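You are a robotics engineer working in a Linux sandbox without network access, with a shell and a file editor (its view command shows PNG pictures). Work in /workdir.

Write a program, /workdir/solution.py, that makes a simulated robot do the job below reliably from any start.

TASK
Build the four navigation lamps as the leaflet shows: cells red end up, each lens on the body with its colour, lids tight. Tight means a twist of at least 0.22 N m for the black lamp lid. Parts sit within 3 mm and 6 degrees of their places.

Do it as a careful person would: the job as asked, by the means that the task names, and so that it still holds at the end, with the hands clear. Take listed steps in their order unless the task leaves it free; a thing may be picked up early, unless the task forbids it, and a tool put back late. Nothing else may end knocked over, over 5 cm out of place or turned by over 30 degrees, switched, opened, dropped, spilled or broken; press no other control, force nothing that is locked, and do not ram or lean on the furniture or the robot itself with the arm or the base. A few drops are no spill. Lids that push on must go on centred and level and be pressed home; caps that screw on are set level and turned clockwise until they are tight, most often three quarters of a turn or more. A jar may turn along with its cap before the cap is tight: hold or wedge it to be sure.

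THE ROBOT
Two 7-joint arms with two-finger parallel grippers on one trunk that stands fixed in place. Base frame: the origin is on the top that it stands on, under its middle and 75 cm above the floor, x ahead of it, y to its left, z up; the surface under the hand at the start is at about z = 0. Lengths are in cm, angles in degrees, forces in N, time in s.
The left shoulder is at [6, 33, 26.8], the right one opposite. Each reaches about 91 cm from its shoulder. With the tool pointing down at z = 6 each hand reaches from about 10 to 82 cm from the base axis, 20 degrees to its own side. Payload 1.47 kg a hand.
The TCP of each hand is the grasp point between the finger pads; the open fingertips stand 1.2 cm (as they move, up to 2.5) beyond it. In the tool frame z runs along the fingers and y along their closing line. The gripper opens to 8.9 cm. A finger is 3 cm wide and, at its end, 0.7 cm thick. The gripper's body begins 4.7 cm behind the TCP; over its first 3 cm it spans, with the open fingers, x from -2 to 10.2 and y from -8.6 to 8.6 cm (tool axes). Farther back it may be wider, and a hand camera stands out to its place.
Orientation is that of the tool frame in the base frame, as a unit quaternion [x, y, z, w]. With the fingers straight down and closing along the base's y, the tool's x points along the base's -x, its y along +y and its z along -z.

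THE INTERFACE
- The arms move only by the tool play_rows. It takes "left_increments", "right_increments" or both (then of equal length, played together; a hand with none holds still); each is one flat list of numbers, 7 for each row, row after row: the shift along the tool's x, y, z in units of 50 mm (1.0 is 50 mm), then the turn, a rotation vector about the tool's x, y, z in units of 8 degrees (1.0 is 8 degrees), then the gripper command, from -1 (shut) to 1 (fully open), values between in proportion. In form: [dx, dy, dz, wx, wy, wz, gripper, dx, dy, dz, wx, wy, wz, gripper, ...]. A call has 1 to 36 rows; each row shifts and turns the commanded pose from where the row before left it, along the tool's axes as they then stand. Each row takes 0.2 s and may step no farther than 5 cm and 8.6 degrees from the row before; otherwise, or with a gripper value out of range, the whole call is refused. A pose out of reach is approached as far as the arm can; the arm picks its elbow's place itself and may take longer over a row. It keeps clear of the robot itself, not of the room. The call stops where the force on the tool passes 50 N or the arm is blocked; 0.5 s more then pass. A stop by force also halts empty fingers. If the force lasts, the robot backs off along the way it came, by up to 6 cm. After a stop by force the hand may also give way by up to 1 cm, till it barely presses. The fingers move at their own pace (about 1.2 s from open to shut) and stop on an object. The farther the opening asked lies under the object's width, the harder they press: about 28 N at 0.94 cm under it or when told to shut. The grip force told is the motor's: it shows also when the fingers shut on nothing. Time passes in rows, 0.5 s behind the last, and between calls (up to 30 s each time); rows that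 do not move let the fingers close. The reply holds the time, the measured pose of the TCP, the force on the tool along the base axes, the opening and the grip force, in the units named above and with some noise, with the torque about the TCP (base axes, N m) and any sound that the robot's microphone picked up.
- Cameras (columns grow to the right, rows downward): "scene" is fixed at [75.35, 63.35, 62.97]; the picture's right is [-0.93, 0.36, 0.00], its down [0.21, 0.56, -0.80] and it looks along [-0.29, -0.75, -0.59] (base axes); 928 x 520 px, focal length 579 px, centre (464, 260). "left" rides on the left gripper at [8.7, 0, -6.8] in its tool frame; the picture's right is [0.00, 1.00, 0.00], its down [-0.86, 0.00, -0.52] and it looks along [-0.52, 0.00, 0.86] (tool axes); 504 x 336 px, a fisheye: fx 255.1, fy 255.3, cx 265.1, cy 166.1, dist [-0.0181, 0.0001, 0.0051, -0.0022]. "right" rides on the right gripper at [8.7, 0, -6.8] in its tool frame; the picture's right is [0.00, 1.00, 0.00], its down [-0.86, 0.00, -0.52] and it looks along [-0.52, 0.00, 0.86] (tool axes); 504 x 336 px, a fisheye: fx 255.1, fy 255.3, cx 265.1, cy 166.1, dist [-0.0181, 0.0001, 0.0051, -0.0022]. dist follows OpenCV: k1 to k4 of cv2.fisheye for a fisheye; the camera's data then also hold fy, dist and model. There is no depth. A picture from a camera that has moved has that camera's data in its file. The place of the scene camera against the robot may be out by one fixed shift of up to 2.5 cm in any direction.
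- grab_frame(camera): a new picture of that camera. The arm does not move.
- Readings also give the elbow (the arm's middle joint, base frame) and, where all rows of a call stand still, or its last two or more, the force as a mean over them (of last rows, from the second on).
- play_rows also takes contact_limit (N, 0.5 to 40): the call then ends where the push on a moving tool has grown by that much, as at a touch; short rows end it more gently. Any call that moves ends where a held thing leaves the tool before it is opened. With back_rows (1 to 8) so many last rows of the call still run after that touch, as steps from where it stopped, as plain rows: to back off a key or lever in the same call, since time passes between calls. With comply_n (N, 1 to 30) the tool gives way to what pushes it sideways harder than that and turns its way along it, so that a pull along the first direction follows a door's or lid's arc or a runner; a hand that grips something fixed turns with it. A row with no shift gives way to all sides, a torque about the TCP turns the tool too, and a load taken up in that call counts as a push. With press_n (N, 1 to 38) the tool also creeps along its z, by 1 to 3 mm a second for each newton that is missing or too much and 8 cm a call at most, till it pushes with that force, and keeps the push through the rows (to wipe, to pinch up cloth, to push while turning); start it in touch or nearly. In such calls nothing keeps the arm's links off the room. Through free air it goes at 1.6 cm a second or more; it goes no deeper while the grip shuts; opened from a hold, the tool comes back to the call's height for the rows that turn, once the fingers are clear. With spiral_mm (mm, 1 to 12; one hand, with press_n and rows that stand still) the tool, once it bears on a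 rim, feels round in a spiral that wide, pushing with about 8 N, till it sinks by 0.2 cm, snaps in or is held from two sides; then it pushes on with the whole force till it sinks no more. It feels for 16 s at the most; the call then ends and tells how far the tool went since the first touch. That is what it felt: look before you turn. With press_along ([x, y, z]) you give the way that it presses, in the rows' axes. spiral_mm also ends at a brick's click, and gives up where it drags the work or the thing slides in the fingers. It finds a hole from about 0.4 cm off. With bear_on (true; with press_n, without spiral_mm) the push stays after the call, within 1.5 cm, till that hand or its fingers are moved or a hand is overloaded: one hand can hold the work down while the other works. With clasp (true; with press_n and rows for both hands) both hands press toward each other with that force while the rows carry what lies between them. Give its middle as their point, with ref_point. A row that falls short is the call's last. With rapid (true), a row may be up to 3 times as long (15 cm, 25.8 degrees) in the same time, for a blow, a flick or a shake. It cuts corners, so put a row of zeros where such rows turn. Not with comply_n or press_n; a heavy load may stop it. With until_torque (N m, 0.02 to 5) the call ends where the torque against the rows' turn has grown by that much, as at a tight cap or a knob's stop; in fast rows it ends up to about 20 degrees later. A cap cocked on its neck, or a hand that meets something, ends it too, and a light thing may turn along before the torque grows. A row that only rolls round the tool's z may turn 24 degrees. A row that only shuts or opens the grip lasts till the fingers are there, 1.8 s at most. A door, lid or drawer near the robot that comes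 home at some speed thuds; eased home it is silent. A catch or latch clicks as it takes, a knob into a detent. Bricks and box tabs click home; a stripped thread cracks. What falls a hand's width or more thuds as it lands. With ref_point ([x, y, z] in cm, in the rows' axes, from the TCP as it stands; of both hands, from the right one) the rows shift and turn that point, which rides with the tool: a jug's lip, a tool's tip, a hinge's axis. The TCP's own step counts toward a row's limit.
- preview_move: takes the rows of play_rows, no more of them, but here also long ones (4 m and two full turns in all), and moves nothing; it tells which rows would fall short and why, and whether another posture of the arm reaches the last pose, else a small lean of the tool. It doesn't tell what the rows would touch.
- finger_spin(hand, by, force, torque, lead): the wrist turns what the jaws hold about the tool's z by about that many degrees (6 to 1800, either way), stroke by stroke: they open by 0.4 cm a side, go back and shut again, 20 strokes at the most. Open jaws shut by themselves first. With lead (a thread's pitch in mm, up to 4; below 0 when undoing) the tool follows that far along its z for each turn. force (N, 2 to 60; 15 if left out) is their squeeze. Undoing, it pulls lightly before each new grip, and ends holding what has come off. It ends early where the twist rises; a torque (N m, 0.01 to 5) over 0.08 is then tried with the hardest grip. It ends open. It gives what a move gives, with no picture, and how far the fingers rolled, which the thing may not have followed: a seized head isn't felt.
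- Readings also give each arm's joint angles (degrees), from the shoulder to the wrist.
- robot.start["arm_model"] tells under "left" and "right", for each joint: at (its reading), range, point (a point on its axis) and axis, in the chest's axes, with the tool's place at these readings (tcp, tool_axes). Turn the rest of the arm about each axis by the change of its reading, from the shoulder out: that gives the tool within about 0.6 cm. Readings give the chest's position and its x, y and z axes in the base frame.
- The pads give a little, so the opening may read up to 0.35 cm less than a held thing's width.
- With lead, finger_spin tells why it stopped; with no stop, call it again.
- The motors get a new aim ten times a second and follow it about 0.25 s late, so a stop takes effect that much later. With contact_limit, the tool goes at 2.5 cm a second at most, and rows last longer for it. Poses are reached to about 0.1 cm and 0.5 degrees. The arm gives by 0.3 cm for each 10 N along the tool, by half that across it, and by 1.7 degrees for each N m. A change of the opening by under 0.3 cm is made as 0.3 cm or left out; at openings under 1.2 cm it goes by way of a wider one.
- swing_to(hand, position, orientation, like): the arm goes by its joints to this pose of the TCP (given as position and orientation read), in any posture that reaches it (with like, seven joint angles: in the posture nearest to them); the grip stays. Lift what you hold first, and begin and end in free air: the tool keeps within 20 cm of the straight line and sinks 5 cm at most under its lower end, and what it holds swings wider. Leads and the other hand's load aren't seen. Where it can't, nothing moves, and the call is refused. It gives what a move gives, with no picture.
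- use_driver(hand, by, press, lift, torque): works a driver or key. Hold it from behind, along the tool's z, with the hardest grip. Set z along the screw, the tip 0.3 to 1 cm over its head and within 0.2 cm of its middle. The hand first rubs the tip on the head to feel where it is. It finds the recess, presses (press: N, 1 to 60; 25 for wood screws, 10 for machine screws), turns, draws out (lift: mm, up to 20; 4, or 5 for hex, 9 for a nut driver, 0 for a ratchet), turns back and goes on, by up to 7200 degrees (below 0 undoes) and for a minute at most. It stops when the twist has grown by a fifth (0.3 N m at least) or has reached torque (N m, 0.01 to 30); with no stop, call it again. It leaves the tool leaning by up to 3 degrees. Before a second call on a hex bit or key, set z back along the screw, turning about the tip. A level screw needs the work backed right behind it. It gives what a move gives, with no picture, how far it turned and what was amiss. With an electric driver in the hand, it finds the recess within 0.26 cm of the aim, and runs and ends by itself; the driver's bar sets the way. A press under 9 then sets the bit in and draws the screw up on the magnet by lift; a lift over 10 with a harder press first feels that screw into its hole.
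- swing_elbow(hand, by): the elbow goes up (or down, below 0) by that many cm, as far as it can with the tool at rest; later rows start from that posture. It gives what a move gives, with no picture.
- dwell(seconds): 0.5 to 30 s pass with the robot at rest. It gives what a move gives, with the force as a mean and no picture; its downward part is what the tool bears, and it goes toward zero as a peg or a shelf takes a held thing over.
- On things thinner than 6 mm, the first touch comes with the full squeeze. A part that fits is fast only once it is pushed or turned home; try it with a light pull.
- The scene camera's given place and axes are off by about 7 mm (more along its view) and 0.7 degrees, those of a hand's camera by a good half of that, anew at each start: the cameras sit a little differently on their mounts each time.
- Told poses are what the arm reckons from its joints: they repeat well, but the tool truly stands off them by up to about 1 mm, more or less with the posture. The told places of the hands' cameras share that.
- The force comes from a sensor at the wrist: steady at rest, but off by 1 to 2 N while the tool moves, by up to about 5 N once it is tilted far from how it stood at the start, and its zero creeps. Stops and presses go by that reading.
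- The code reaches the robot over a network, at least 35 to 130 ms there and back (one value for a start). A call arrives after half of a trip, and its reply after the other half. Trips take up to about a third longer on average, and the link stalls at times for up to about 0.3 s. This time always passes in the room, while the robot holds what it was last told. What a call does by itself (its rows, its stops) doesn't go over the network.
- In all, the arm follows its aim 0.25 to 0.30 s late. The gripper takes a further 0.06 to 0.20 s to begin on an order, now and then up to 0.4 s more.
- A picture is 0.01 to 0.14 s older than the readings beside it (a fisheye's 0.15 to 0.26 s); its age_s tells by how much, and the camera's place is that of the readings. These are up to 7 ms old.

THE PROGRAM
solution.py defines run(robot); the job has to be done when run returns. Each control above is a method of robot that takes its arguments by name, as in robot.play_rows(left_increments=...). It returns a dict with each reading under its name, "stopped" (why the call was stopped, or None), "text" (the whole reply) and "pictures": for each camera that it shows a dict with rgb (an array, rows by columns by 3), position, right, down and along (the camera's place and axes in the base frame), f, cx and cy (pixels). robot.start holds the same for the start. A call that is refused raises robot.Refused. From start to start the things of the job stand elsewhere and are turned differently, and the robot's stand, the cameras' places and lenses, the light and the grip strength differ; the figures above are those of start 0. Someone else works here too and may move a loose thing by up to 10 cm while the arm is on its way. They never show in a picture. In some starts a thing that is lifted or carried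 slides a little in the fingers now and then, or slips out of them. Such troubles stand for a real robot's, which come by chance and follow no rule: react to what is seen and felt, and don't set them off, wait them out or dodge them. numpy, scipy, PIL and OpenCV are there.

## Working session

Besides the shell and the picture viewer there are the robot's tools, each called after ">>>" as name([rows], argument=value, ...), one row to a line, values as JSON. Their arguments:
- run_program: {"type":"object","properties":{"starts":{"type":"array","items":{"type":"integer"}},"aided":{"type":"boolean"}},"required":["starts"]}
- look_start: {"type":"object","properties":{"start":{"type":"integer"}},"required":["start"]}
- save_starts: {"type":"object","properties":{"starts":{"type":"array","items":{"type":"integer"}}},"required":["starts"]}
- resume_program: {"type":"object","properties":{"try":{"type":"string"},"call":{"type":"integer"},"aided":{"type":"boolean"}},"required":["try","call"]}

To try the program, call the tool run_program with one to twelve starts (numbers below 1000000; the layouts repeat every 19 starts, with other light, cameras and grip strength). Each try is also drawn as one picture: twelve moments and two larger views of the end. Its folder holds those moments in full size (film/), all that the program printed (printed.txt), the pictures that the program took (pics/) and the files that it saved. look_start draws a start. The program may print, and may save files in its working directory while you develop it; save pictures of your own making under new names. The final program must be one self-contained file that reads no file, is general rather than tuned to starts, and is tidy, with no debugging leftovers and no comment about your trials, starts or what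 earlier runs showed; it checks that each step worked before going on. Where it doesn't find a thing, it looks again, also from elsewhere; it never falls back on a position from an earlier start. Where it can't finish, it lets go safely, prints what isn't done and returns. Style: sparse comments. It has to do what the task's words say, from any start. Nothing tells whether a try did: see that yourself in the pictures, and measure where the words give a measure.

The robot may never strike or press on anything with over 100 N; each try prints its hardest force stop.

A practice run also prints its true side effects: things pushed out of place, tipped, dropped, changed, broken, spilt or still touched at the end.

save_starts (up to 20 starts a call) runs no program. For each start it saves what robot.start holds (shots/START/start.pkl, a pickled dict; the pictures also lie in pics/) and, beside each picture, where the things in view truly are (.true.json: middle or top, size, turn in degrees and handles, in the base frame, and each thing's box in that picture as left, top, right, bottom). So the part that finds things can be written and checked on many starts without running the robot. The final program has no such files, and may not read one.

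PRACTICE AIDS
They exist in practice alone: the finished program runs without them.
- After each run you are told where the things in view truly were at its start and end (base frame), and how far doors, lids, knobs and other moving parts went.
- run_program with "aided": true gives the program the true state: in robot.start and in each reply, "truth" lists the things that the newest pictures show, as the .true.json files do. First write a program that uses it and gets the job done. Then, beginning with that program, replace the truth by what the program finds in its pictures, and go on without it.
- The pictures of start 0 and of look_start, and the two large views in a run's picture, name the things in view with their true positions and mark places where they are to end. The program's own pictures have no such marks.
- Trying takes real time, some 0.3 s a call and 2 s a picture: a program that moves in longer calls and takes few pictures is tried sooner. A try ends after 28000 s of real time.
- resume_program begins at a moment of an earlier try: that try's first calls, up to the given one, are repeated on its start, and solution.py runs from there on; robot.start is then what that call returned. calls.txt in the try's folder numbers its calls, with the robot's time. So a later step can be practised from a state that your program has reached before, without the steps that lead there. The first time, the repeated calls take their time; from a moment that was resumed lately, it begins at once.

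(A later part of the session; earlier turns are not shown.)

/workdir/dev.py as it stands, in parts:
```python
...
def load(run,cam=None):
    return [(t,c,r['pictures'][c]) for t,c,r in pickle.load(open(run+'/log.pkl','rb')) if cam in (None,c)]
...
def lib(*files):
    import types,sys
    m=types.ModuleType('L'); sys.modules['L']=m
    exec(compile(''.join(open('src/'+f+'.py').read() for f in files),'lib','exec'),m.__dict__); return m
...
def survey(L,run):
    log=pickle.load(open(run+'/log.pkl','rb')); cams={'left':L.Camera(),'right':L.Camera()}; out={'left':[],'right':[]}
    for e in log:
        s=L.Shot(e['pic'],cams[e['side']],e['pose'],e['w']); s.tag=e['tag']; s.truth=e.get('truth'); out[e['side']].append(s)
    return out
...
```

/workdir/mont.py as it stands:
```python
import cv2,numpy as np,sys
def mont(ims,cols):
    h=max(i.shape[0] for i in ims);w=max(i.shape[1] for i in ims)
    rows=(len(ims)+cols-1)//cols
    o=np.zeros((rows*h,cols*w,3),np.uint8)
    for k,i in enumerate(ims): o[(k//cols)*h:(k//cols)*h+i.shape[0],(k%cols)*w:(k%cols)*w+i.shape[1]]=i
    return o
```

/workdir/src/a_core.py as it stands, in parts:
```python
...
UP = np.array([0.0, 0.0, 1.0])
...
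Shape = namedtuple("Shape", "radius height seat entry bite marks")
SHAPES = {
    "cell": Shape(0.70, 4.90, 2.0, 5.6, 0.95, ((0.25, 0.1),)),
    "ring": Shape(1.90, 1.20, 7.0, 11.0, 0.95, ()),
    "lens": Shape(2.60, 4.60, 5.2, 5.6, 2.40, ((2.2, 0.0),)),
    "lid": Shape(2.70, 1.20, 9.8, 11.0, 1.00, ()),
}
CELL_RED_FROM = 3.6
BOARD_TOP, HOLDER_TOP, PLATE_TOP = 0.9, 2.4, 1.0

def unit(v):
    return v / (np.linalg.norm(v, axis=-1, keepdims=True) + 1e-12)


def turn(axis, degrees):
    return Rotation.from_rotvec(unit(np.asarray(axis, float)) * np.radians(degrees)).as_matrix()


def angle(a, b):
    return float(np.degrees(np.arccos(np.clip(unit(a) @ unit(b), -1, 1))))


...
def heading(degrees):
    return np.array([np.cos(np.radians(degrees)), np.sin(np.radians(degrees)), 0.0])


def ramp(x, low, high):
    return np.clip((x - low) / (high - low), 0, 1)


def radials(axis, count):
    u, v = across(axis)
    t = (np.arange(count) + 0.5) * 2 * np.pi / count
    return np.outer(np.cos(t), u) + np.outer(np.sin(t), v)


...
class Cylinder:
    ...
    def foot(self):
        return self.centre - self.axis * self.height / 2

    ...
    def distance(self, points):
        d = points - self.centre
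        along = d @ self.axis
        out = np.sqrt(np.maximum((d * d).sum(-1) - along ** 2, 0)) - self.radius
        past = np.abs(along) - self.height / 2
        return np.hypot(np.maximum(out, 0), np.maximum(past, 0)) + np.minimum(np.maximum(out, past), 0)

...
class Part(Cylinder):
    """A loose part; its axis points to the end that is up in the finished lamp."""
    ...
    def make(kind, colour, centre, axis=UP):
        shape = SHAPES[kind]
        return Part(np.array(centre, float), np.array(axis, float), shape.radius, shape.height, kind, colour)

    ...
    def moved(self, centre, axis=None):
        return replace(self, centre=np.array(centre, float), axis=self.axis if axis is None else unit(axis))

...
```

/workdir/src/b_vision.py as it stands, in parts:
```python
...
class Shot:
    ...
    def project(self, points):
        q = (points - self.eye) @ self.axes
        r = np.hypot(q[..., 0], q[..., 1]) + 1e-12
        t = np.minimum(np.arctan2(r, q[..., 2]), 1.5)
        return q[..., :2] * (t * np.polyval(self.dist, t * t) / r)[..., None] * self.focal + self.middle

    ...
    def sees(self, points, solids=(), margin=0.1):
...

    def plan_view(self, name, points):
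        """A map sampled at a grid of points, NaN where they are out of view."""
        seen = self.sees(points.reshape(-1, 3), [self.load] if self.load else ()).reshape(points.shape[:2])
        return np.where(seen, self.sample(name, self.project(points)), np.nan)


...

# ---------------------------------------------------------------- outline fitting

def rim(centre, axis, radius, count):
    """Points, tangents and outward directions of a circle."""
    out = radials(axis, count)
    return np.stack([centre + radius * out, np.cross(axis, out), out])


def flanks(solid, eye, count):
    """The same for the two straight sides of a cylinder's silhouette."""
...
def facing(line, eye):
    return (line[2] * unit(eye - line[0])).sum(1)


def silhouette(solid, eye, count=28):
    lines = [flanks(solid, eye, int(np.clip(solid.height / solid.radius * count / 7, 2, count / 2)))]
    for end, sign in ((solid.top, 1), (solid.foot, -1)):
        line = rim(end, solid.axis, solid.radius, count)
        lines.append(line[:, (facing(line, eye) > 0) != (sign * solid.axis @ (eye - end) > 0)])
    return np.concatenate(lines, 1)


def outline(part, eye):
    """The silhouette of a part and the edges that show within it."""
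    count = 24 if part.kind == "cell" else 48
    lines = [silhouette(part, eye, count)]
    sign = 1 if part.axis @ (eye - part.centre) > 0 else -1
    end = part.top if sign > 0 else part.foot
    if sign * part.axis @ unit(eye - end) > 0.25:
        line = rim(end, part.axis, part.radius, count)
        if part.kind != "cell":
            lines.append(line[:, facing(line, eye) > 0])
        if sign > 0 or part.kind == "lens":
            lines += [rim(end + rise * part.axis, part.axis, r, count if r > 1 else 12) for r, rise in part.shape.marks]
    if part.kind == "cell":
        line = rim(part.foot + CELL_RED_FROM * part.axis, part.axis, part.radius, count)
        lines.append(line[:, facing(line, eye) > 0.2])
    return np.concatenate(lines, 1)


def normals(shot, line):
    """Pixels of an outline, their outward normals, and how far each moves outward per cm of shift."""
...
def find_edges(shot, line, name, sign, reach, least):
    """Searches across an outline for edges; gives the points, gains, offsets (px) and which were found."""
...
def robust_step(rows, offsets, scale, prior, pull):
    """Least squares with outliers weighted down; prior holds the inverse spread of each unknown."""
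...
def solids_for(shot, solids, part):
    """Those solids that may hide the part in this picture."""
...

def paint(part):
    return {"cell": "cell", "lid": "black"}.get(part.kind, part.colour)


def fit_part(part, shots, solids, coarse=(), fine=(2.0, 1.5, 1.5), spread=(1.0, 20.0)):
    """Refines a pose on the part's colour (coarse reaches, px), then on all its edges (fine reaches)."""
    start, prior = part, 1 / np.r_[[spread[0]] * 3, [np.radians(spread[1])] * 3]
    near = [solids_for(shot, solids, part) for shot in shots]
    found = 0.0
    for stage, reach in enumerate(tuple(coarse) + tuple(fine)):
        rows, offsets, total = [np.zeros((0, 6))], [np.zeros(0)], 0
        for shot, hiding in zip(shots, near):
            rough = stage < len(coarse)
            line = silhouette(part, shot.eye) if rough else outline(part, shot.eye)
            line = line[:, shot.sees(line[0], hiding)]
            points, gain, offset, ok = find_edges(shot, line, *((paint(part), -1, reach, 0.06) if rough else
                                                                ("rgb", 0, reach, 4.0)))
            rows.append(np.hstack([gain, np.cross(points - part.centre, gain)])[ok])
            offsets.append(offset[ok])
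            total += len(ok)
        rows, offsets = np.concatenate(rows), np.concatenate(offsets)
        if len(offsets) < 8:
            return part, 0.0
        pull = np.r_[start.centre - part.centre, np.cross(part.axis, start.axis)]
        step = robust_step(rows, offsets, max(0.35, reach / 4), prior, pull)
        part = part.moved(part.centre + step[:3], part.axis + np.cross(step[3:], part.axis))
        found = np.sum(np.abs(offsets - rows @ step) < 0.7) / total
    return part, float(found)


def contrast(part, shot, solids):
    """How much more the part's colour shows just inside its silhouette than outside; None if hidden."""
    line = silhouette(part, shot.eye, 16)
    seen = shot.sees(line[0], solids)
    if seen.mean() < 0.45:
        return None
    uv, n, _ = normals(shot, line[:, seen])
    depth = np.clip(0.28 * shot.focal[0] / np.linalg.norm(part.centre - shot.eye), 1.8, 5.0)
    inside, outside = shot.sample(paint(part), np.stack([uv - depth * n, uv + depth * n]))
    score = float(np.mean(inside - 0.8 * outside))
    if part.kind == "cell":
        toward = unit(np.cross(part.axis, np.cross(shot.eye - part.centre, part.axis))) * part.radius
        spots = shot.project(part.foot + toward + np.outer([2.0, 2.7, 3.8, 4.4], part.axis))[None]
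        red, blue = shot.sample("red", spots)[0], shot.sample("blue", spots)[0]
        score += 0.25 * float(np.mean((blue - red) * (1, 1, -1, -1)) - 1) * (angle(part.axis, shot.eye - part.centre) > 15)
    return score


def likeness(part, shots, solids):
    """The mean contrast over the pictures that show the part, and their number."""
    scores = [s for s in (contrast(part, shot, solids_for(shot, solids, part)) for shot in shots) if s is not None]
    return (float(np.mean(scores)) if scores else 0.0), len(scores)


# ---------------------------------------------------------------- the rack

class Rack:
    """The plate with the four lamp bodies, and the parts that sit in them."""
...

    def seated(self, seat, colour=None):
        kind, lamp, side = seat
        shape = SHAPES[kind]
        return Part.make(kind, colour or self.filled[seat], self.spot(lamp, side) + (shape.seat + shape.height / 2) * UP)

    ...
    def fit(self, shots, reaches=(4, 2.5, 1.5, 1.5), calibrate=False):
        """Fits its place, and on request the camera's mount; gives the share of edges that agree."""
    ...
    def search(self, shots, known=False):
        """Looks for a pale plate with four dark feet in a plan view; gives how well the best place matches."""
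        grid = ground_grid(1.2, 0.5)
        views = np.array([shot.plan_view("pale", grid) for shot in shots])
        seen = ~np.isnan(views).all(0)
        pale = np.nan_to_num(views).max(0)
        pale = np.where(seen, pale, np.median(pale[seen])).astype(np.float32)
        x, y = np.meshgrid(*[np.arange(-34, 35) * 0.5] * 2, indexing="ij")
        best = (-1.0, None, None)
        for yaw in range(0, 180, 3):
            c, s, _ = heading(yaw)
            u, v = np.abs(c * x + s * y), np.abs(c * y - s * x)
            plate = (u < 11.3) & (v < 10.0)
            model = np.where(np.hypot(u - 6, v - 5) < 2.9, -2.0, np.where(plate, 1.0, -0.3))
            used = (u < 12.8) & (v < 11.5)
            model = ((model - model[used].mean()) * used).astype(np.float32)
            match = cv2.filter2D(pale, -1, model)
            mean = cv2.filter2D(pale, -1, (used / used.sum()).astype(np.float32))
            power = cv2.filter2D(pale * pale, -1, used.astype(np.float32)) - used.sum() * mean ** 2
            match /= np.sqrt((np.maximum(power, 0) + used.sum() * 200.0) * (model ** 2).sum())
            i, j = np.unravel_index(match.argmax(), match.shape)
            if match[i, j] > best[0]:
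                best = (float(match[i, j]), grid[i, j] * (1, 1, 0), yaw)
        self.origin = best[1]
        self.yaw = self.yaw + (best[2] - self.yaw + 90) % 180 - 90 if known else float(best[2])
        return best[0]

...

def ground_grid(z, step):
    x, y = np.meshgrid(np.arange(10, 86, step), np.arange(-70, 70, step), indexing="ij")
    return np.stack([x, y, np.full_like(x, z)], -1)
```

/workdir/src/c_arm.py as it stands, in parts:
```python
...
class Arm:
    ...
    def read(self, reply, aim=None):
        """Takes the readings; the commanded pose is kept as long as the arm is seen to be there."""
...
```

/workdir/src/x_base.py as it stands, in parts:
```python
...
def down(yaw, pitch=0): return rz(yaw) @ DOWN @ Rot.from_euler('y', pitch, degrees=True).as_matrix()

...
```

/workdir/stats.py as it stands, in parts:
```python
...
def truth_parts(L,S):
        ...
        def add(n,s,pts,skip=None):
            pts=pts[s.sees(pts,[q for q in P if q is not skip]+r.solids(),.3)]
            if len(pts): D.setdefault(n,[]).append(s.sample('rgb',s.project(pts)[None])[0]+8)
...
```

```bash
cd /workdir
python - <<'E'
s=open('src/b_vision.py').read()
a=s.index("    def plan_view"); b=s.index("# ---------------------------------------------------------------- outline fitting")
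s=s[:a]+'''    def plan_view(self, names, grid):
        """Maps sampled at a grid of points, NaN where these are out of view."""
        seen = self.sees(grid.reshape(-1, 3), [self.load] if self.load else ()).reshape(grid.shape[:2])
        uv = self.project(grid)
        return [np.where(seen, self.sample(name, uv), np.nan) for name in names]


def colour_maps(rgb):
    """The picture, and for each colour of the scene how well each pixel matches it (0 to 1)."""
    soft = cv2.GaussianBlur(rgb, (0, 0), 0.7)
    r, g, b = (soft[..., i] + 8 for i in range(3))
    warm, cool = np.log(r / g), np.log(b / g)
    table = 1 - ramp(np.hypot(warm + 0.23, cool - 0.08), 0.08, 0.14)
    value = soft.max(2)
    level = value / (np.percentile(value[table > 0.5], 65) if table.sum() > 500 else 130.0)
    grey = 1 - ramp(np.hypot(warm - 0.03, cool + 0.06), 0.10, 0.18)
    red = ramp(warm, 0.4, 0.7) * ramp(cool + warm * 0.5, -0.4, -0.1)
    blue = ramp(cool, 0.16, 0.34) * (1 - ramp(warm, 0.3, 0.6))
    maps = dict(
        rgb=rgb, value=rgb.max(2), pale=rgb.min(2), red=red, blue=blue, table=table * ramp(level, 0.2, 0.35),
        green=ramp(-warm, 0.1, 0.4) * ramp(-cool, 0.06, 0.22),
        yellow=ramp(-cool - 0.7 * warm, 0.45, 0.75) * ramp(warm, -0.1, 0.1),
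        white=grey * ramp(level, 0.5, 0.8),
        black=np.maximum(grey * (1 - ramp(level, 0.75, 1.0)), 1 - ramp(level, 0.26, 0.4)),
        wood=(1 - ramp(np.hypot(warm - 0.2, (cool + 0.4) * 0.6), 0.09, 0.15)) * ramp(level, 0.35, 0.5),
        led=ramp(-cool, 0.12, 0.35) * ramp(level, 0.5, 0.7) * (1 - ramp(warm, 0.3, 0.5)),
        cell=np.maximum(np.maximum(red, blue), ramp(warm + 2 * np.minimum(cool, 0.1), 0.12, 0.3) * ramp(warm, 0.03, 0.12)))
    return {name: np.ascontiguousarray(m, np.float32) for name, m in maps.items()}


'''+s[b:]
s=s.replace('''def paint(part):''','''def visible(part, shot, line, solids):
    seen = shot.sees(line[0], solids)
    if part.kind == "cell" and abs(part.axis[2]) > 0.8:
        seen &= line[0, :, 2] > HOLDER_TOP + 0.2
    return seen


def paint(part):''')
s=s.replace("line = line[:, shot.sees(line[0], hiding)]","line = line[:, visible(part, shot, line, hiding)]")
a=s.index("def contrast"); b=s.index("def likeness")
s=s[:a]+'''def contrast(part, shot, solids):
    """How much more the part's colour shows just inside its silhouette than outside; None if hidden."""
    line = silhouette(part, shot.eye, 16)
    seen = visible(part, shot, line, solids)
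    if seen.mean() < 0.4:
        return None
    uv, n, _ = normals(shot, line[:, seen])
    depth = np.clip(0.26 * shot.focal[0] / np.linalg.norm(part.centre - shot.eye), 1.8, 5.0)
    inside, outside = shot.sample(paint(part), np.stack([uv - depth * n, uv + depth * n]))
    score = float(np.mean(inside - 0.6 * outside))
    view = unit(shot.eye - part.centre)
    if part.kind == "cell":
        near = unit(np.cross(part.axis, np.cross(view, part.axis))) * part.radius
        spots = shot.project(part.foot + near + np.outer([2.2, 2.9, 4.1, 4.5], part.axis))[None]
        ends = (shot.sample("blue", spots) - shot.sample("red", spots))[0] * (1, 1, -1, -1)
        score += 0.5 * (float(np.mean(ends if abs(part.axis @ view) < 0.95 else
                                      ends[2:] if part.axis @ view > 0 else ends[:2])) - 0.8)
    elif part.kind == "ring" and abs(part.axis @ view) > 0.5:
        face = part.top if part.axis @ view > 0 else part.foot
        leds = ramp(shot.sample("led", shot.project(rim(face, part.axis, 1.25, 40)[0])[None]).mean(), 0.05, 0.3)
        score += 0.4 * (leds - 0.6) * np.sign(part.axis @ view)
    return score


'''+s[b:]
s=s.replace('views = np.array([shot.plan_view("pale", grid) for shot in shots])','views = np.array([shot.plan_view(["pale"], grid)[0] for shot in shots])')
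s=s.replace("grid = ground_grid(1.2, 0.5)","grid = GRID[::2, ::2] + 1.2 * UP")
s=s[:s.index("def ground_grid")].rstrip()+"\n"
open('src/b_vision.py','w').write(s)
s=open('src/a_core.py').read()
s=s.replace("\n\ndef unit(v):","""
STEP = 0.25
GRID = np.stack(np.meshgrid(np.arange(10, 86, STEP), np.arange(-66, 66, STEP), [0.0], indexing="ij"), -1)[:, :, 0]


def unit(v):""",1)
open('src/a_core.py','w').write(s)
E
cat > src/b_world.py <<'E'


# ---------------------------------------------------------------- the bench

def cells_of(points):
    index = np.round((points[..., :2] - GRID[0, 0, :2]) / STEP).astype(int)
    return np.clip(index[..., 0], 0, GRID.shape[0] - 1), np.clip(index[..., 1], 0, GRID.shape[1] - 1)


def disc(radius, step=STEP):
    span = np.arange(-int(radius / step), int(radius / step) + 1) * step
    return (np.hypot(span[:, None], span) <= radius + 1e-6).astype(np.uint8)


def filled(points):
    """The grid cells within the convex hull of the points."""
    mask = np.zeros(GRID.shape[:2], np.uint8)
    cv2.fillConvexPoly(mask, cv2.convexHull(np.stack(cells_of(points)[::-1], -1).astype(np.int32)), 1)
    return mask > 0


def patches(mask, width, area):
    """The connected patches of a mask that are that wide and that large, largest first."""
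    mask = cv2.morphologyEx(mask.astype(np.uint8), cv2.MORPH_OPEN, np.ones((int(width / STEP) | 1,) * 2, np.uint8))
    _, labels, stats, _ = cv2.connectedComponentsWithStats(mask)
    return [labels == i + 1 for i in np.argsort(-stats[1:, 4]) if stats[i + 1, 4] * STEP ** 2 > area]


def blobs(shots, name, z, radius, region):
    """Places at about that height where a round patch of a colour stands out, best first."""
    grid = GRID[::2, ::2] + z * UP
    views = np.array([shot.plan_view([name], grid)[0] for shot in shots])
    mean = np.nansum(views, 0) / np.maximum((~np.isnan(views)).sum(0), 1)
    outer = disc(radius + 1.2, 2 * STEP).astype(np.float32)
    inner = disc(radius, 2 * STEP).astype(np.float32)
    inner = np.pad(inner, (len(outer) - len(inner)) // 2)
    match = cv2.filter2D(mean.astype(np.float32), -1, inner / inner.sum() - 0.7 * (outer - inner) / (outer - inner).sum())
    match *= region[::2, ::2]
    best = (match == maximum_filter(match, 5)) & (match > 0.1)
    return grid[best][np.argsort(-match[best])], np.sort(match[best])[::-1]


def overlap(a, b):
    return b.distance(np.array([a.foot, a.centre, a.top])).min() < min(a.radius, a.height / 2) - 0.3


class Bench:
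    """The table with its boards and leaflet, the rack and the loose parts."""

    def __init__(self):
        self.rack, self.parts = Rack(), []
        self.table = self.free = np.ones(GRID.shape[:2], bool)
        self.ground = np.zeros(GRID.shape[:2], np.float32)

    def solids(self, skip=None):
        return self.rack.solids() + [part for part in self.parts if part is not skip]

    def map_ground(self, shots):
        coarse = GRID[::2, ::2]
        views = np.array([shot.plan_view(["table"], coarse) + shot.plan_view(["table", "wood"], coarse + BOARD_TOP * UP)
                          for shot in shots])
        blue, beside, wood = (cv2.resize(m, GRID.shape[1::-1]) for m in np.nansum(views, 0).astype(np.float32))
        self.table = filled(GRID[np.any(patches(blue > 0.8, 1.5, 60), 0)])
        self.ground[:] = 0
        for board in patches(self.table & (wood > 0.6 + 3 * beside), 1.0, 120):
            self.ground[filled(cv2.boxPoints(cv2.minAreaRect(GRID[board][:, :2].astype(np.float32))))] = BOARD_TOP
        hidden = self.table & (blue < 0.5) & (self.ground == 0) & ~filled(self.rack.corners(1.5))
        for stand in patches(hidden & (GRID[..., 0] < self.rack.origin[0]), 7.0, 100):
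            front = np.where(stand, GRID[..., 0], 0).max(0)
            self.ground = np.maximum(self.ground, np.clip(LEAFLET_SLOPE * (front - GRID[..., 0]), 0, LEAFLET_TOP),
                                     dtype=np.float32)
        self.free = self.table & (self.ground <= BOARD_TOP)

    def map_holder(self, shots):
        """Raises the ground round the holes of the cell holder, full or empty."""
        spots = [part.centre for part in self.parts if part.kind == "cell" and part.foot[2] > 0.5 < part.axis[2]]
        holes, match = blobs(shots, "wood", HOLDER_TOP, 0.7, (self.ground > 0) & self.free)
        self.spots = spots

    def spot_parts(self, shots, kind, colour, count, odd=False, region=True):
        """Adds up to that many parts that the pictures show standing, or on request lying or upside down."""
        shape, solids, found = SHAPES[kind], self.solids(), []
        sample = Part.make(kind, colour, (0, 0, 0))
        ways = [heading(h) for h in range(0, 360 if kind != "lens" else 180, 30)]
        if kind == "cell":
            looks = [("red", z, 1.8, ways) for z in (1.3, 3.2)] + [("blue", 4.2, -1.4, [-UP])] if odd else [("red", 4.9, 1.8, [UP])]
        else:
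            looks = [(paint(sample), 0.6 + shape.height / 2, 0, [UP])]
            if odd:
                looks = [(paint(sample), 0.6 + shape.radius, 0, ways)] + [(paint(sample), z, 0, [UP, -UP]) for z in (1.2, 3.0)] * (kind != "lens")
        for name, z, offset, axes in looks:
            spots = [s for s in blobs(shots, name, z, shape.radius, self.free & region)[0]
                     if all(solid.distance(s) > 0.1 for solid in solids)]
            for spot in spots[:count + 4]:
                near = sorted((s for s in shots if s.sees(spot[None], solids_for(s, solids, sample.moved(spot)))[0]),
                              key=lambda s: np.linalg.norm(s.eye - spot))[:6]
                guesses = [sample.moved(spot - offset * axis, axis) for axis in axes]
                guess = max(guesses, key=lambda g: likeness(g, near[:3], solids)[0]) if len(axes) > 1 else guesses[0]
                part, agree = fit_part(guess, near, solids, (9, 6, 4, 3), (2.0, 1.5), (2.0, 30.0))
                score, views = likeness(part, near, solids)
                part.dbg = (round(score, 2), round(agree, 2), views)
                if views >= 2 and -0.5 < part.centre[2] - part.drop < HOLDER_TOP + 0.6:
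                    found.append((score + 0.5 * agree, part))
        added = []
        for score, part in sorted(found, key=lambda f: -f[0]):
            if not any(overlap(part, other) for other in solids + added):
                if score > 0.6 and len(added) < count:
                    added.append(part)
                else:
                    self.rejected.append(part)
        self.parts += added
        return added
E
python - <<'E'
s=open('/workdir/src/b_vision.py').read()
s=s.replace("    def seated(self","""    def corners(self, margin=0.0):
        return self.origin + (np.sign(self.SPOTS) * np.add((11.5, 10.2, 0), margin)) @ turn(UP, self.yaw).T

    def seated(self""")
open('/workdir/src/b_vision.py','w').write(s)
s=open('/workdir/src/a_core.py').read()
s=s.replace("STEP = 0.25","LEAFLET_SLOPE, LEAFLET_TOP = 1.8, 27.0\nSTEP = 0.25")
open('/workdir/src/a_core.py','w').write(s)
E
cat >> dev.py <<'E'
def cached(L,run):
    S=survey(L,run); c=pickle.load(open(run+'/cal.pkl','rb')); racks={}
    for k in S:
        C=S[k][0].camera; r=racks[k]=L.Rack(); C.shift,C.twist,C.gains,r.origin,r.yaw,r.colours=c[k]
    return S,racks
E
cat > det.py <<'E'
from dev import *
import glob,time,sys
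from stats import truth_parts
L=lib('a_core','b_vision','b_world')
ims=[]
for run in sorted(glob.glob('runs/01[23]_*')) if len(sys.argv)<2 else sys.argv[1:]:
    S,racks=cached(L,run); T=truth_parts(L,S); A=S['left']+S['right']
    b=L.Bench(); b.rack=racks['right']; b.rejected=[]; t=time.time(); b.map_ground(A); t1=time.time()
    for odd in (False,True):
        for kind,col,n in [('lens',c,1) for c in L.COLOURS]+[('lid','black',4),('ring','white',4),('cell','blue',8)]:
            n-=sum(p.kind==kind and p.colour==col for p in b.parts)
            if n: b.spot_parts(A,kind,col,n,odd)
    print(run,'ground %.1f det %.1f'%(t1-t,time.time()-t1),len(b.parts))
    for k in L.SHAPES:
        o=[]
        for p in b.parts:
            if p.kind!=k: continue
            m=[q for q in T if q.kind==k and np.linalg.norm(q.centre-p.centre)<2]
            e=np.abs(p.centre-m[0].centre)[:2].max() if m else -1
            o.append((p.dbg[0],p.dbg[1],p.dbg[2],e,abs(L.angle(p.axis,L.UP)-m[0].tilt) if m else L.angle(p.axis,L.UP)))
        o=np.array(o)
        if len(o): print('   ',k,len(o),'min score %.2f agree %.2f views %d'%tuple(o[:,:3].min(0)),'max err %.2f tilt %.1f'%tuple(o[:,3:].max(0)),'nomatch',(o[:,3]<0).sum(),'rej',sorted([p.dbg for p in b.rejected if p.kind==k],key=lambda d:-d[0]-d[1]/2)[:2])
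    pickle.dump([(p.kind,p.colour,p.centre,p.axis) for p in b.parts],open(run+'/parts.pkl','wb'))
    g=np.where(b.table,60+np.where(b.ground>0,60+b.ground*5,0),0).astype(np.uint8); g=cv2.cvtColor(g,cv2.COLOR_GRAY2BGR)
    for p in b.solids():
        i,j=L.cells_of(p.centre); cv2.circle(g,(int(j),int(i)),int(p.radius*4),(0,255,255) if hasattr(p,'kind') else (255,0,0),1)
    ims.append(g[::-1,::-1])
cv2.imwrite('v/a.png',mont(ims,4))
E
python det.py
```

```text
runs/012_start102 ground 1.1 det 3.3 20
    cell 8 min score 0.95 agree 0.53 views 5 max err 0.12 tilt 1.7 nomatch 0 rej [(0.07, 0.25, 4)]
    ring 4 min score 0.89 agree 0.59 views 6 max err 0.11 tilt 11.9 nomatch 0 rej [(0.36, 0.37, 6), (0.4, 0.21, 6)]
    lens 4 min score 0.58 agree 0.25 views 4 max err 0.12 tilt 104.3 nomatch 2 rej [(0.45, 0.32, 6), (0.21, 0.21, 6)]
    lid 4 min score 0.81 agree 0.72 views 6 max err -1.00 tilt 4.4 nomatch 4 rej []
runs/012_start103 ground 1.0 det 2.7 20
    cell 8 min score 0.99 agree 0.74 views 5 max err 0.09 tilt 0.8 nomatch 0 rej [(-0.04, 0.44, 3), (0.0, 0.2, 3)]
    ring 4 min score 0.95 agree 0.75 views 6 max err 0.09 tilt 2.3 nomatch 0 rej [(0.56, 0.26, 3), (0.47, 0.28, 6)]
    lens 4 min score 0.58 agree 0.27 views 3 max err 0.09 tilt 39.6 nomatch 2 rej [(0.28, 0.26, 3), (0.24, 0.3, 3)]
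    lid 4 min score 0.66 agree 0.75 views 6 max err -1.00 tilt 19.5 nomatch 4 rej []
runs/012_start16 ground 1.0 det 3.3 20
    cell 8 min score 0.86 agree 0.72 views 4 max err 0.16 tilt 1.4 nomatch 0 rej [(0.2, 0.24, 6), (-0.22, 0.17, 2)]
    ring 4 min score 0.76 agree 0.49 views 6 max err 0.14 tilt 20.5 nomatch 0 rej [(0.44, 0.29, 5), (0.4, 0.31, 5)]
    lens 4 min score 0.47 agree 0.35 views 6 max err 0.04 tilt 99.1 nomatch 2 rej [(0.2, 0.2, 6), (0.16, 0.25, 6)]
    lid 4 min score 0.85 agree 0.92 views 6 max err -1.00 tilt 2.2 nomatch 4 rej []
runs/012_start2 ground 1.0 det 2.8 20
    cell 8 min score 0.92 agree 0.72 views 5 max err 0.15 tilt 3.0 nomatch 0 rej [(0.0, 0.0, 2), (-0.05, 0.0, 2)]
    ring 4 min score 0.90 agree 0.45 views 6 max err 0.18 tilt 19.2 nomatch 0 rej [(0.41, 0.34, 6), (0.41, 0.26, 5)]
    lens 4 min score 0.59 agree 0.23 views 3 max err 0.08 tilt 44.7 nomatch 2 rej [(0.33, 0.28, 2), (0.29, 0.28, 3)]
    lid 4 min score 0.85 agree 0.77 views 6 max err -1.00 tilt 1.6 nomatch 4 rej []
runs/013_start100 ground 1.0 det 3.0 20
    cell 8 min score 0.89 agree 0.65 views 5 max err 0.12 tilt 2.1 nomatch 0 rej [(0.14, 0.45, 2), (-0.17, 0.0, 3)]
    ring 4 min score 0.95 agree 0.48 views 6 max err 0.18 tilt 21.0 nomatch 0 rej [(0.41, 0.3, 6), (0.46, 0.14, 6)]
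    lens 4 min score 0.56 agree 0.50 views 6 max err 0.17 tilt 0.8 nomatch 1 rej [(0.6, 0.27, 4), (0.56, 0.27, 6)]
    lid 4 min score 0.74 agree 0.77 views 5 max err -1.00 tilt 1.1 nomatch 4 rej []
runs/013_start105 ground 1.1 det 4.3 20
    cell 8 min score 0.84 agree 0.70 views 2 max err 0.14 tilt 2.3 nomatch 0 rej [(0.05, 0.41, 3), (-0.03, 0.36, 6)]
    ring 4 min score 0.88 agree 0.50 views 6 max err 0.20 tilt 22.1 nomatch 0 rej [(0.45, 0.34, 6), (0.4, 0.37, 3)]
    lens 4 min score 0.76 agree 0.60 views 6 max err 0.19 tilt 1.2 nomatch 1 rej [(0.68, 0.37, 4), (0.36, 0.24, 6)]
    lid 4 min score 0.79 agree 0.62 views 6 max err -1.00 tilt 1.0 nomatch 4 rej []
runs/013_start106 ground 1.1 det 2.9 20
    cell 8 min score 0.93 agree 0.62 views 4 max err 0.15 tilt 1.9 nomatch 0 rej [(0.16, 0.34, 2), (0.05, 0.3, 3)]
    ring 4 min score 0.81 agree 0.44 views 6 max err 0.16 tilt 21.7 nomatch 0 rej [(0.44, 0.29, 6), (0.34, 0.4, 3)]
    lens 4 min score 0.83 agree 0.59 views 5 max err 0.20 tilt 0.6 nomatch 1 rej [(0.61, 0.25, 3), (0.43, 0.14, 6)]
    lid 4 min score 0.73 agree 0.66 views 5 max err -1.00 tilt 2.5 nomatch 4 rej []
runs/013_start108 ground 1.1 det 4.4 20
    cell 8 min score 0.92 agree 0.71 views 5 max err 0.09 tilt 1.9 nomatch 0 rej [(0.1, 0.32, 3), (0.04, 0.23, 3)]
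    ring 4 min score 0.83 agree 0.43 views 6 max err 0.07 tilt 22.0 nomatch 0 rej [(0.43, 0.34, 6), (0.38, 0.35, 6)]
    lens 4 min score 0.51 agree 0.30 views 3 max err 0.07 tilt 37.4 nomatch 2 rej [(0.48, 0.17, 6), (0.22, 0.35, 5)]
    lid 4 min score 0.76 agree 0.67 views 6 max err -1.00 tilt 4.4 nomatch 4 rej [(0.59, 0.3, 4)]
runs/013_start115 ground 1.1 det 2.9 20
    cell 8 min score 0.95 agree 0.76 views 5 max err 0.08 tilt 1.4 nomatch 0 rej [(0.1, 0.25, 2), (-0.03, 0.0, 2)]
    ring 4 min score 0.92 agree 0.40 views 6 max err 0.15 tilt 22.8 nomatch 0 rej [(0.5, 0.31, 6), (0.39, 0.44, 3)]
    lens 4 min score 0.87 agree 0.82 views 6 max err 0.03 tilt 0.8 nomatch 1 rej [(0.63, 0.33, 3), (0.41, 0.19, 6)]
    lid 4 min score 0.77 agree 0.91 views 6 max err -1.00 tilt 14.1 nomatch 4 rej []
runs/013_start118 ground 1.0 det 2.9 20
    cell 8 min score 0.89 agree 0.55 views 4 max err 0.17 tilt 4.9 nomatch 0 rej [(0.19, 0.23, 2), (-0.03, 0.0, 3)]
    ring 4 min score 0.90 agree 0.52 views 6 max err 0.14 tilt 20.6 nomatch 0 rej [(0.47, 0.24, 6), (0.36, 0.3, 6)]
    lens 4 min score 0.59 agree 0.26 views 3 max err 0.14 tilt 37.3 nomatch 2 rej [(0.43, 0.3, 3), (0.43, 0.2, 2)]
    lid 4 min score 0.79 agree 0.67 views 6 max err -1.00 tilt 2.5 nomatch 4 rej []
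```

View /workdir/v/a.png

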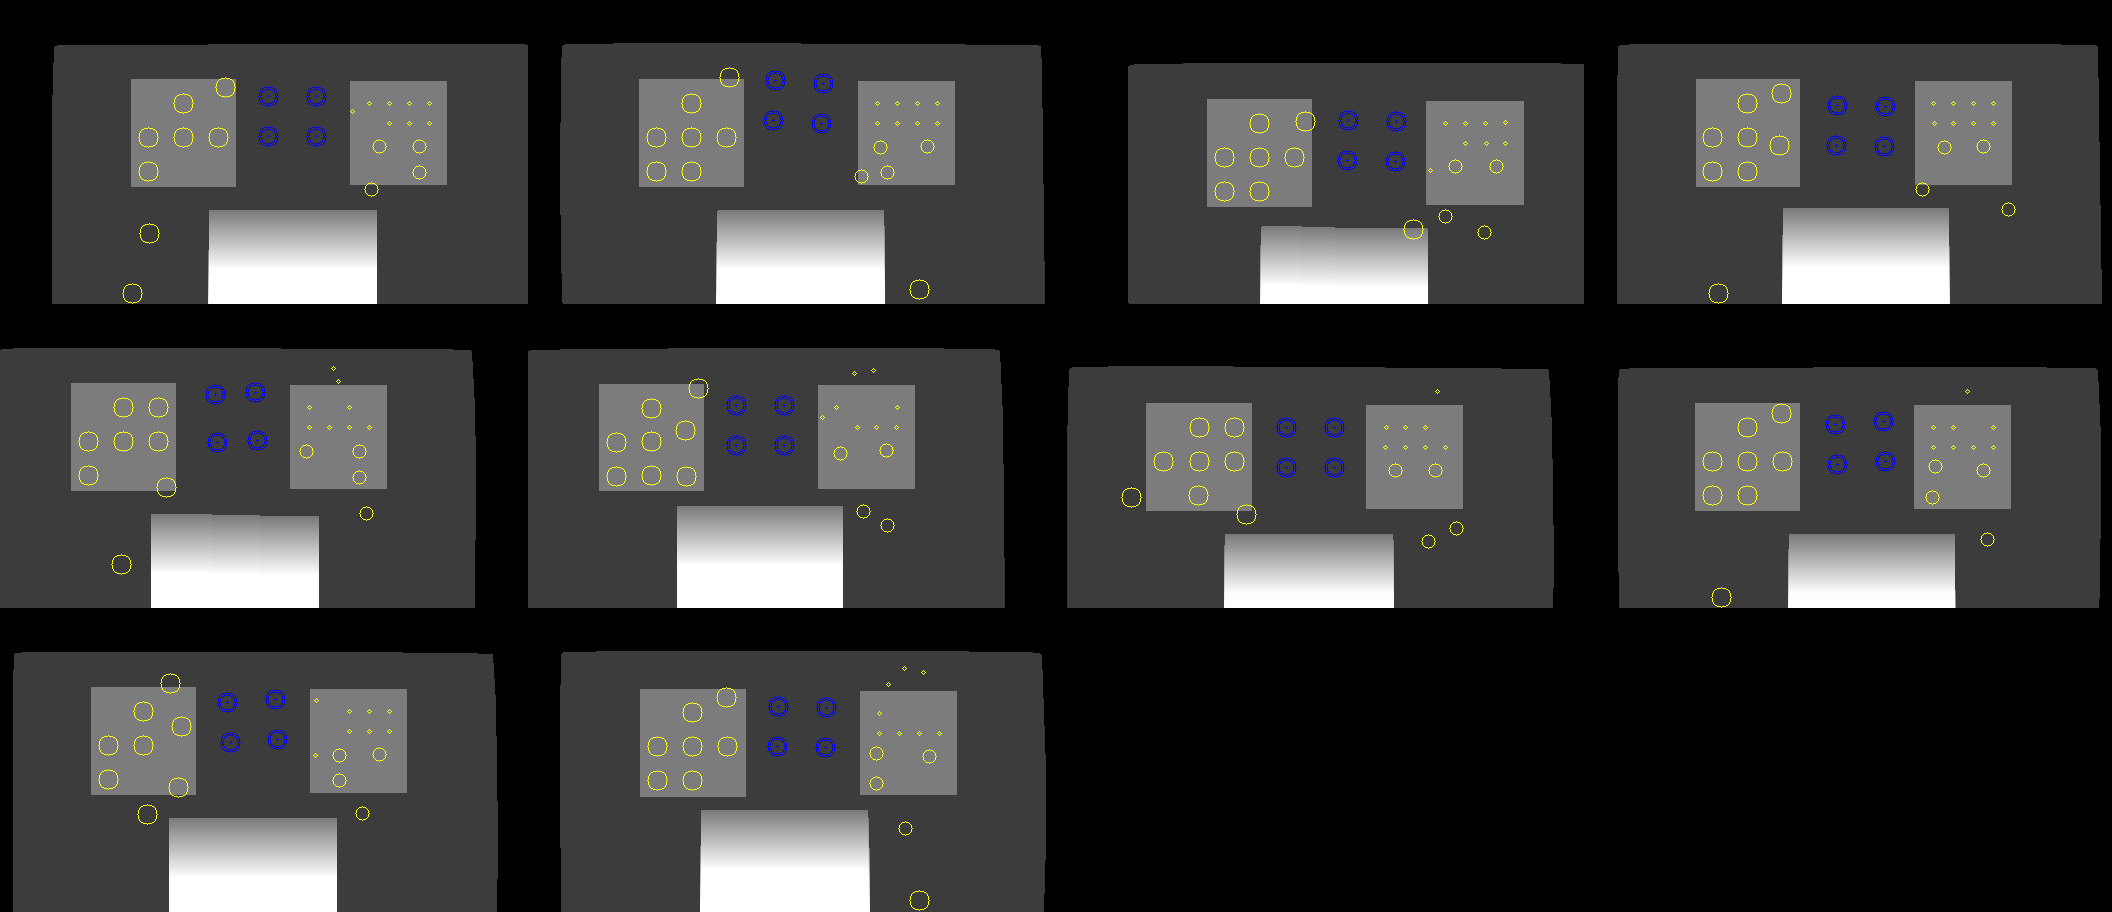

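```bash
cd /workdir && cat > dims2.py <<'E'
from dev import *
import glob
from stats import truth_parts
L=lib('a_core','b_vision','b_world')
acc={}
for run in sorted(glob.glob('runs/01[23]_*')):
    S,racks=cached(L,run); T=truth_parts(L,S)
    P=[q for q in T]+[L.Part.make(*p) for p in pickle.load(open(run+'/parts.pkl','rb')) if p[0]=='lid' or p[1]=='green']
    for p in P:
        if getattr(p,'tilt',0) or L.angle(p.axis,L.UP)>5: continue
        side='left' if p.centre[1]>racks['left'].origin[1] else 'right'
        lev=0.9 if p.centre[2]-p.height/2>.45 else 0
        sol=[q for q in P if q is not p]+racks[side].solids()
        q=p.moved((*p.centre[:2],lev+p.height/2+racks[side].origin[2]),L.UP)
        sh=[s for s in S[side] if np.linalg.norm(s.eye-q.centre)<36]
        q2,ag=L.fit_part(q,sh,sol,(),(2.5,1.5,1.5),(1,.01)); q=q.moved((*q2.centre[:2],q.centre[2]))
        for s in sh:
            f={}
            top=L.rim(q.top,L.UP,q.radius,32); foot=L.rim(q.foot,L.UP,q.radius,32)
            f['topfar']=top[:,L.facing(top,s.eye)<0]; f['topnear']=top[:,L.facing(top,s.eye)>0]; f['foot']=foot[:,L.facing(foot,s.eye)>0.1]; f['flank']=L.flanks(q,s.eye,4)
            if p.kind=='cell': r=L.rim(q.foot+3.6*L.UP,L.UP,.7,24); f['red']=r[:,L.facing(r,s.eye)>.2]; f['mark']=L.rim(q.top+.1*L.UP,L.UP,.25,12)
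            if p.kind=='lens': f['mark']=L.rim(q.top,L.UP,2.2,32)
            if p.kind=='ring': f['mark']=L.rim(q.top,L.UP,.35,12)
            for n,ln in f.items():
                ln=ln[:,L.visible(q,s,ln,sol)]
                _,g,o,ok=L.find_edges(s,ln,'rgb',0,2.0,4)
                if len(ok): acc.setdefault((p.kind,n),[]).append(np.c_[(g*ln[2]).sum(1),g[:,2],o,ok])
for k in sorted(acc):
    a=np.concatenate(acc[k]); ok=a[:,3]>0; x=L.robust_step(a[ok,:2],a[ok,2],.3,np.ones(2)*3,np.zeros(2))
    print(k,len(a),'found %.2f'%ok.mean(),'dr,dz',x.round(3),'res',np.median(np.abs(a[ok,2]-a[ok,:2]@x)).round(2))
E
python dims2.py
```

```text
('cell', 'flank') 2309 found 1.00 dr,dz [-0.019  0.   ] res 0.29
('cell', 'mark') 4672 found 1.00 dr,dz [-0.01  -0.034] res 0.19
('cell', 'red') 3128 found 0.98 dr,dz [0.043 0.129] res 0.24
('cell', 'topfar') 6388 found 0.97 dr,dz [-0.064  0.016] res 0.23
('cell', 'topnear') 6039 found 0.99 dr,dz [-0.043 -0.142] res 0.36
('lens', 'flank') 1392 found 0.99 dr,dz [-0.026 -0.   ] res 0.29
('lens', 'foot') 2064 found 0.99 dr,dz [-0.027 -0.029] res 0.23
('lens', 'mark') 5582 found 1.00 dr,dz [-0.016 -0.098] res 0.26
('lens', 'topfar') 3101 found 0.94 dr,dz [-0.009  0.03 ] res 0.28
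('lens', 'topnear') 2476 found 0.98 dr,dz [ 0.034 -0.025] res 0.26
('lid', 'flank') 1032 found 1.00 dr,dz [0.01 0.  ] res 0.18
('lid', 'foot') 1369 found 1.00 dr,dz [-0.011  0.06 ] res 0.18
('lid', 'topfar') 2386 found 1.00 dr,dz [-0.004 -0.048] res 0.19
('lid', 'topnear') 1763 found 1.00 dr,dz [0.062 0.135] res 0.46
('ring', 'flank') 931 found 0.98 dr,dz [-0.027  0.   ] res 0.24
('ring', 'foot') 1323 found 0.88 dr,dz [-0.012 -0.029] res 0.38
('ring', 'mark') 1401 found 1.00 dr,dz [-0.014 -0.028] res 0.21
('ring', 'topfar') 2044 found 1.00 dr,dz [-0.012  0.038] res 0.15
('ring', 'topnear') 1690 found 1.00 dr,dz [0.003 0.002] res 0.17
```

```bash
cd /workdir && python - <<'E'
s=open('src/a_core.py').read()
s=s.replace("CELL_RED_FROM = 3.6","CELL_RED_FROM = 3.7").replace('Shape(0.70, 4.90, 2.0, 5.6, 0.95, ((0.25, 0.1),))','Shape(0.68, 4.88, 2.0, 5.6, 0.95, ((0.24, 0.09),))')
s=s.replace('Shape(1.90, 1.20, 7.0, 11.0, 0.95, ())','Shape(1.89, 1.20, 7.0, 11.0, 0.95, ((0.34, 0.0),))').replace('Shape(2.60, 4.60, 5.2, 5.6, 2.40, ((2.2, 0.0),))','Shape(2.58, 4.60, 5.2, 5.6, 2.40, ((2.18, -0.08),))')
open('src/a_core.py','w').write(s)
s=open('src/b_vision.py').read()
s=s.replace('''        if part.kind != "cell":
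            lines.append''','''        if part.kind in ("ring", "lens"):
            lines.append''').replace('if sign > 0 or part.kind == "lens":','if sign > 0 or part.kind != "cell":').replace("end + rise * part.axis","end + sign * rise * part.axis")
s=s.replace('''def contrast(''','''def locate(guess, shots, solids):
    """The pose that fits best near a rough guess, and the share of its edges that agree."""
    flat = guess.kind in ("ring", "lid")
    rough = fit_part(guess, shots, solids, (9, 6, 4, 3), (), (2.0, 0.5 if flat else 30.0))[0]
    fits = [fit_part(rough, shots, solids, fine=(3.0, 2.0, 1.5))]
    if flat and 0.25 < fits[0][1] < 0.8:
        fits += [fit_part(rough.moved(rough.centre, rough.axis + 0.33 * way), shots, solids, fine=(3.0, 2.0, 1.5))
                 for way in radials(rough.axis, 5)]
    return max(fits, key=lambda fit: fit[1])


def contrast(''')
open('src/b_vision.py','w').write(s)
s=open('src/b_world.py').read()
s=s.replace("part, agree = fit_part(guess, near, solids, (9, 6, 4, 3), (2.0, 1.5), (2.0, 30.0))","part, agree = locate(guess, near, solids)")
s=s.replace("spots[:count + 4]","spots[:count + 7]").replace("found.append((score + 0.5 * agree, part))","found.append((score + agree, part))").replace("score > 0.6 and","score > 1.15 and")
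s=s.replace("        self.free = self.table & (self.ground <= BOARD_TOP)\n","""        self.free = self.table & (self.ground <= BOARD_TOP)
        for base in self.bases:
            self.free &= np.linalg.norm(GRID[..., :2] - base[:2], axis=-1) > 10
""").replace("""    def __init__(self):
        self.rack, self.parts = Rack(), []""","""    def __init__(self, bases):
        self.bases, self.rack, self.parts = bases, Rack(), []""")
open('src/b_world.py','w').write(s)
s=open('det.py').read()
s=s.replace("L.Bench()","L.Bench(np.array([[6,33.],[6,-33]]))").replace("-d[0]-d[1]/2)[:2]","-d[0]-d[1])[:1]")
open('det.py','w').write(s)
E
python det.py
```

```text
runs/012_start102 ground 1.2 det 4.5 19
    cell 8 min score 0.95 agree 0.59 views 5 max err 0.13 tilt 2.7 nomatch 0 rej [(0.08, 0.24, 4)]
    ring 4 min score 0.79 agree 0.75 views 6 max err 0.07 tilt 2.4 nomatch 0 rej [(0.35, 0.37, 6)]
    lens 3 min score 0.89 agree 0.70 views 6 max err 0.12 tilt 0.8 nomatch 1 rej [(0.43, 0.12, 6)]
    lid 4 min score 0.82 agree 0.89 views 6 max err -1.00 tilt 2.1 nomatch 4 rej [(0.46, 0.17, 6)]
runs/012_start103 ground 1.0 det 3.6 20
    cell 8 min score 1.00 agree 0.81 views 5 max err 0.10 tilt 0.9 nomatch 0 rej [(-0.01, 0.37, 3)]
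    ring 4 min score 0.94 agree 0.81 views 6 max err 0.10 tilt 2.0 nomatch 0 rej [(0.45, 0.29, 6)]
    lens 4 min score 0.80 agree 0.65 views 6 max err 0.09 tilt 0.7 nomatch 1 rej [(0.28, 0.27, 3)]
    lid 4 min score 0.64 agree 0.80 views 6 max err -1.00 tilt 18.4 nomatch 4 rej [(0.57, 0.44, 2)]
runs/012_start16 ground 1.0 det 4.4 19
    cell 8 min score 0.89 agree 0.78 views 4 max err 0.13 tilt 1.4 nomatch 0 rej [(-0.13, 0.2, 2)]
    ring 4 min score 0.76 agree 0.82 views 6 max err 0.15 tilt 2.8 nomatch 0 rej [(0.43, 0.43, 6)]
    lens 3 min score 0.90 agree 0.88 views 6 max err 0.05 tilt 0.4 nomatch 1 rej [(0.48, 0.34, 6)]
    lid 4 min score 0.85 agree 0.97 views 6 max err -1.00 tilt 2.3 nomatch 4 rej [(0.47, 0.17, 5)]
runs/012_start2 ground 1.0 det 4.4 19
    cell 8 min score 0.93 agree 0.72 views 5 max err 0.10 tilt 1.9 nomatch 0 rej [(-0.13, 0.55, 2)]
    ring 4 min score 0.77 agree 0.77 views 6 max err 0.16 tilt 2.0 nomatch 0 rej [(0.39, 0.38, 6)]
    lens 3 min score 0.81 agree 0.78 views 6 max err 0.10 tilt 0.5 nomatch 1 rej [(0.51, 0.32, 6)]
    lid 4 min score 0.85 agree 0.81 views 6 max err -1.00 tilt 2.3 nomatch 4 rej [(0.58, 0.24, 2)]
runs/013_start100 ground 1.0 det 4.5 19
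    cell 8 min score 0.91 agree 0.75 views 5 max err 0.14 tilt 2.2 nomatch 0 rej [(0.26, 0.35, 6)]
    ring 4 min score 0.88 agree 0.86 views 6 max err 0.13 tilt 2.1 nomatch 0 rej [(0.46, 0.27, 6)]
    lens 3 min score 0.76 agree 0.87 views 6 max err 0.05 tilt 0.5 nomatch 1 rej [(0.57, 0.49, 6)]
    lid 4 min score 0.75 agree 0.80 views 5 max err -1.00 tilt 1.8 nomatch 4 rej [(0.52, 0.29, 4)]
runs/013_start105 ground 1.1 det 6.4 20
    cell 8 min score 0.86 agree 0.75 views 2 max err 0.14 tilt 2.3 nomatch 0 rej [(0.04, 0.38, 3)]
    ring 4 min score 0.75 agree 0.81 views 6 max err 0.17 tilt 1.3 nomatch 0 rej [(0.44, 0.36, 6)]
    lens 4 min score 0.77 agree 0.62 views 6 max err 0.18 tilt 1.4 nomatch 1 rej [(0.58, 0.33, 6)]
    lid 4 min score 0.80 agree 0.63 views 6 max err -1.00 tilt 3.0 nomatch 4 rej [(0.54, 0.36, 4)]
runs/013_start106 ground 1.1 det 4.3 20
    cell 8 min score 0.95 agree 0.69 views 4 max err 0.12 tilt 0.9 nomatch 0 rej [(-0.03, 0.44, 2)]
    ring 4 min score 0.74 agree 0.79 views 6 max err 0.09 tilt 1.5 nomatch 0 rej [(0.44, 0.27, 6)]
    lens 4 min score 0.83 agree 0.61 views 5 max err 0.17 tilt 0.4 nomatch 1 rej [(0.55, 0.43, 3)]
    lid 4 min score 0.68 agree 0.71 views 5 max err -1.00 tilt 4.8 nomatch 4 rej [(0.55, 0.35, 4)]
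runs/013_start108 ground 1.1 det 6.3 20
    cell 8 min score 0.95 agree 0.74 views 5 max err 0.08 tilt 1.4 nomatch 0 rej [(0.11, 0.32, 3)]
    ring 4 min score 0.79 agree 0.89 views 6 max err 0.05 tilt 1.4 nomatch 0 rej [(0.43, 0.29, 6)]
    lens 4 min score 0.82 agree 0.72 views 6 max err 0.08 tilt 1.0 nomatch 1 rej [(0.49, 0.19, 6)]
    lid 4 min score 0.77 agree 0.68 views 6 max err -1.00 tilt 8.1 nomatch 4 rej [(0.56, 0.43, 6)]
runs/013_start115 ground 1.0 det 4.1 20
    cell 8 min score 0.95 agree 0.78 views 5 max err 0.07 tilt 1.3 nomatch 0 rej [(0.17, 0.36, 2)]
    ring 4 min score 0.81 agree 0.87 views 6 max err 0.07 tilt 0.7 nomatch 0 rej [(0.44, 0.36, 6)]
    lens 4 min score 0.87 agree 0.86 views 6 max err 0.01 tilt 0.8 nomatch 1 rej [(0.52, 0.43, 3)]
    lid 4 min score 0.77 agree 0.85 views 6 max err -1.00 tilt 14.2 nomatch 4 rej [(0.55, 0.23, 4)]
runs/013_start118 ground 1.0 det 4.4 19
    cell 8 min score 0.88 agree 0.60 views 4 max err 0.14 tilt 4.0 nomatch 0 rej [(-0.06, 0.36, 3)]
    ring 4 min score 0.75 agree 0.83 views 6 max err 0.13 tilt 2.9 nomatch 0 rej [(0.38, 0.32, 6)]
    lens 3 min score 0.83 agree 0.82 views 6 max err 0.14 tilt 0.4 nomatch 1 rej [(0.55, 0.19, 6)]
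    lid 4 min score 0.78 agree 0.76 views 6 max err -1.00 tilt 2.5 nomatch 4 rej [(0.56, 0.32, 3)]
```

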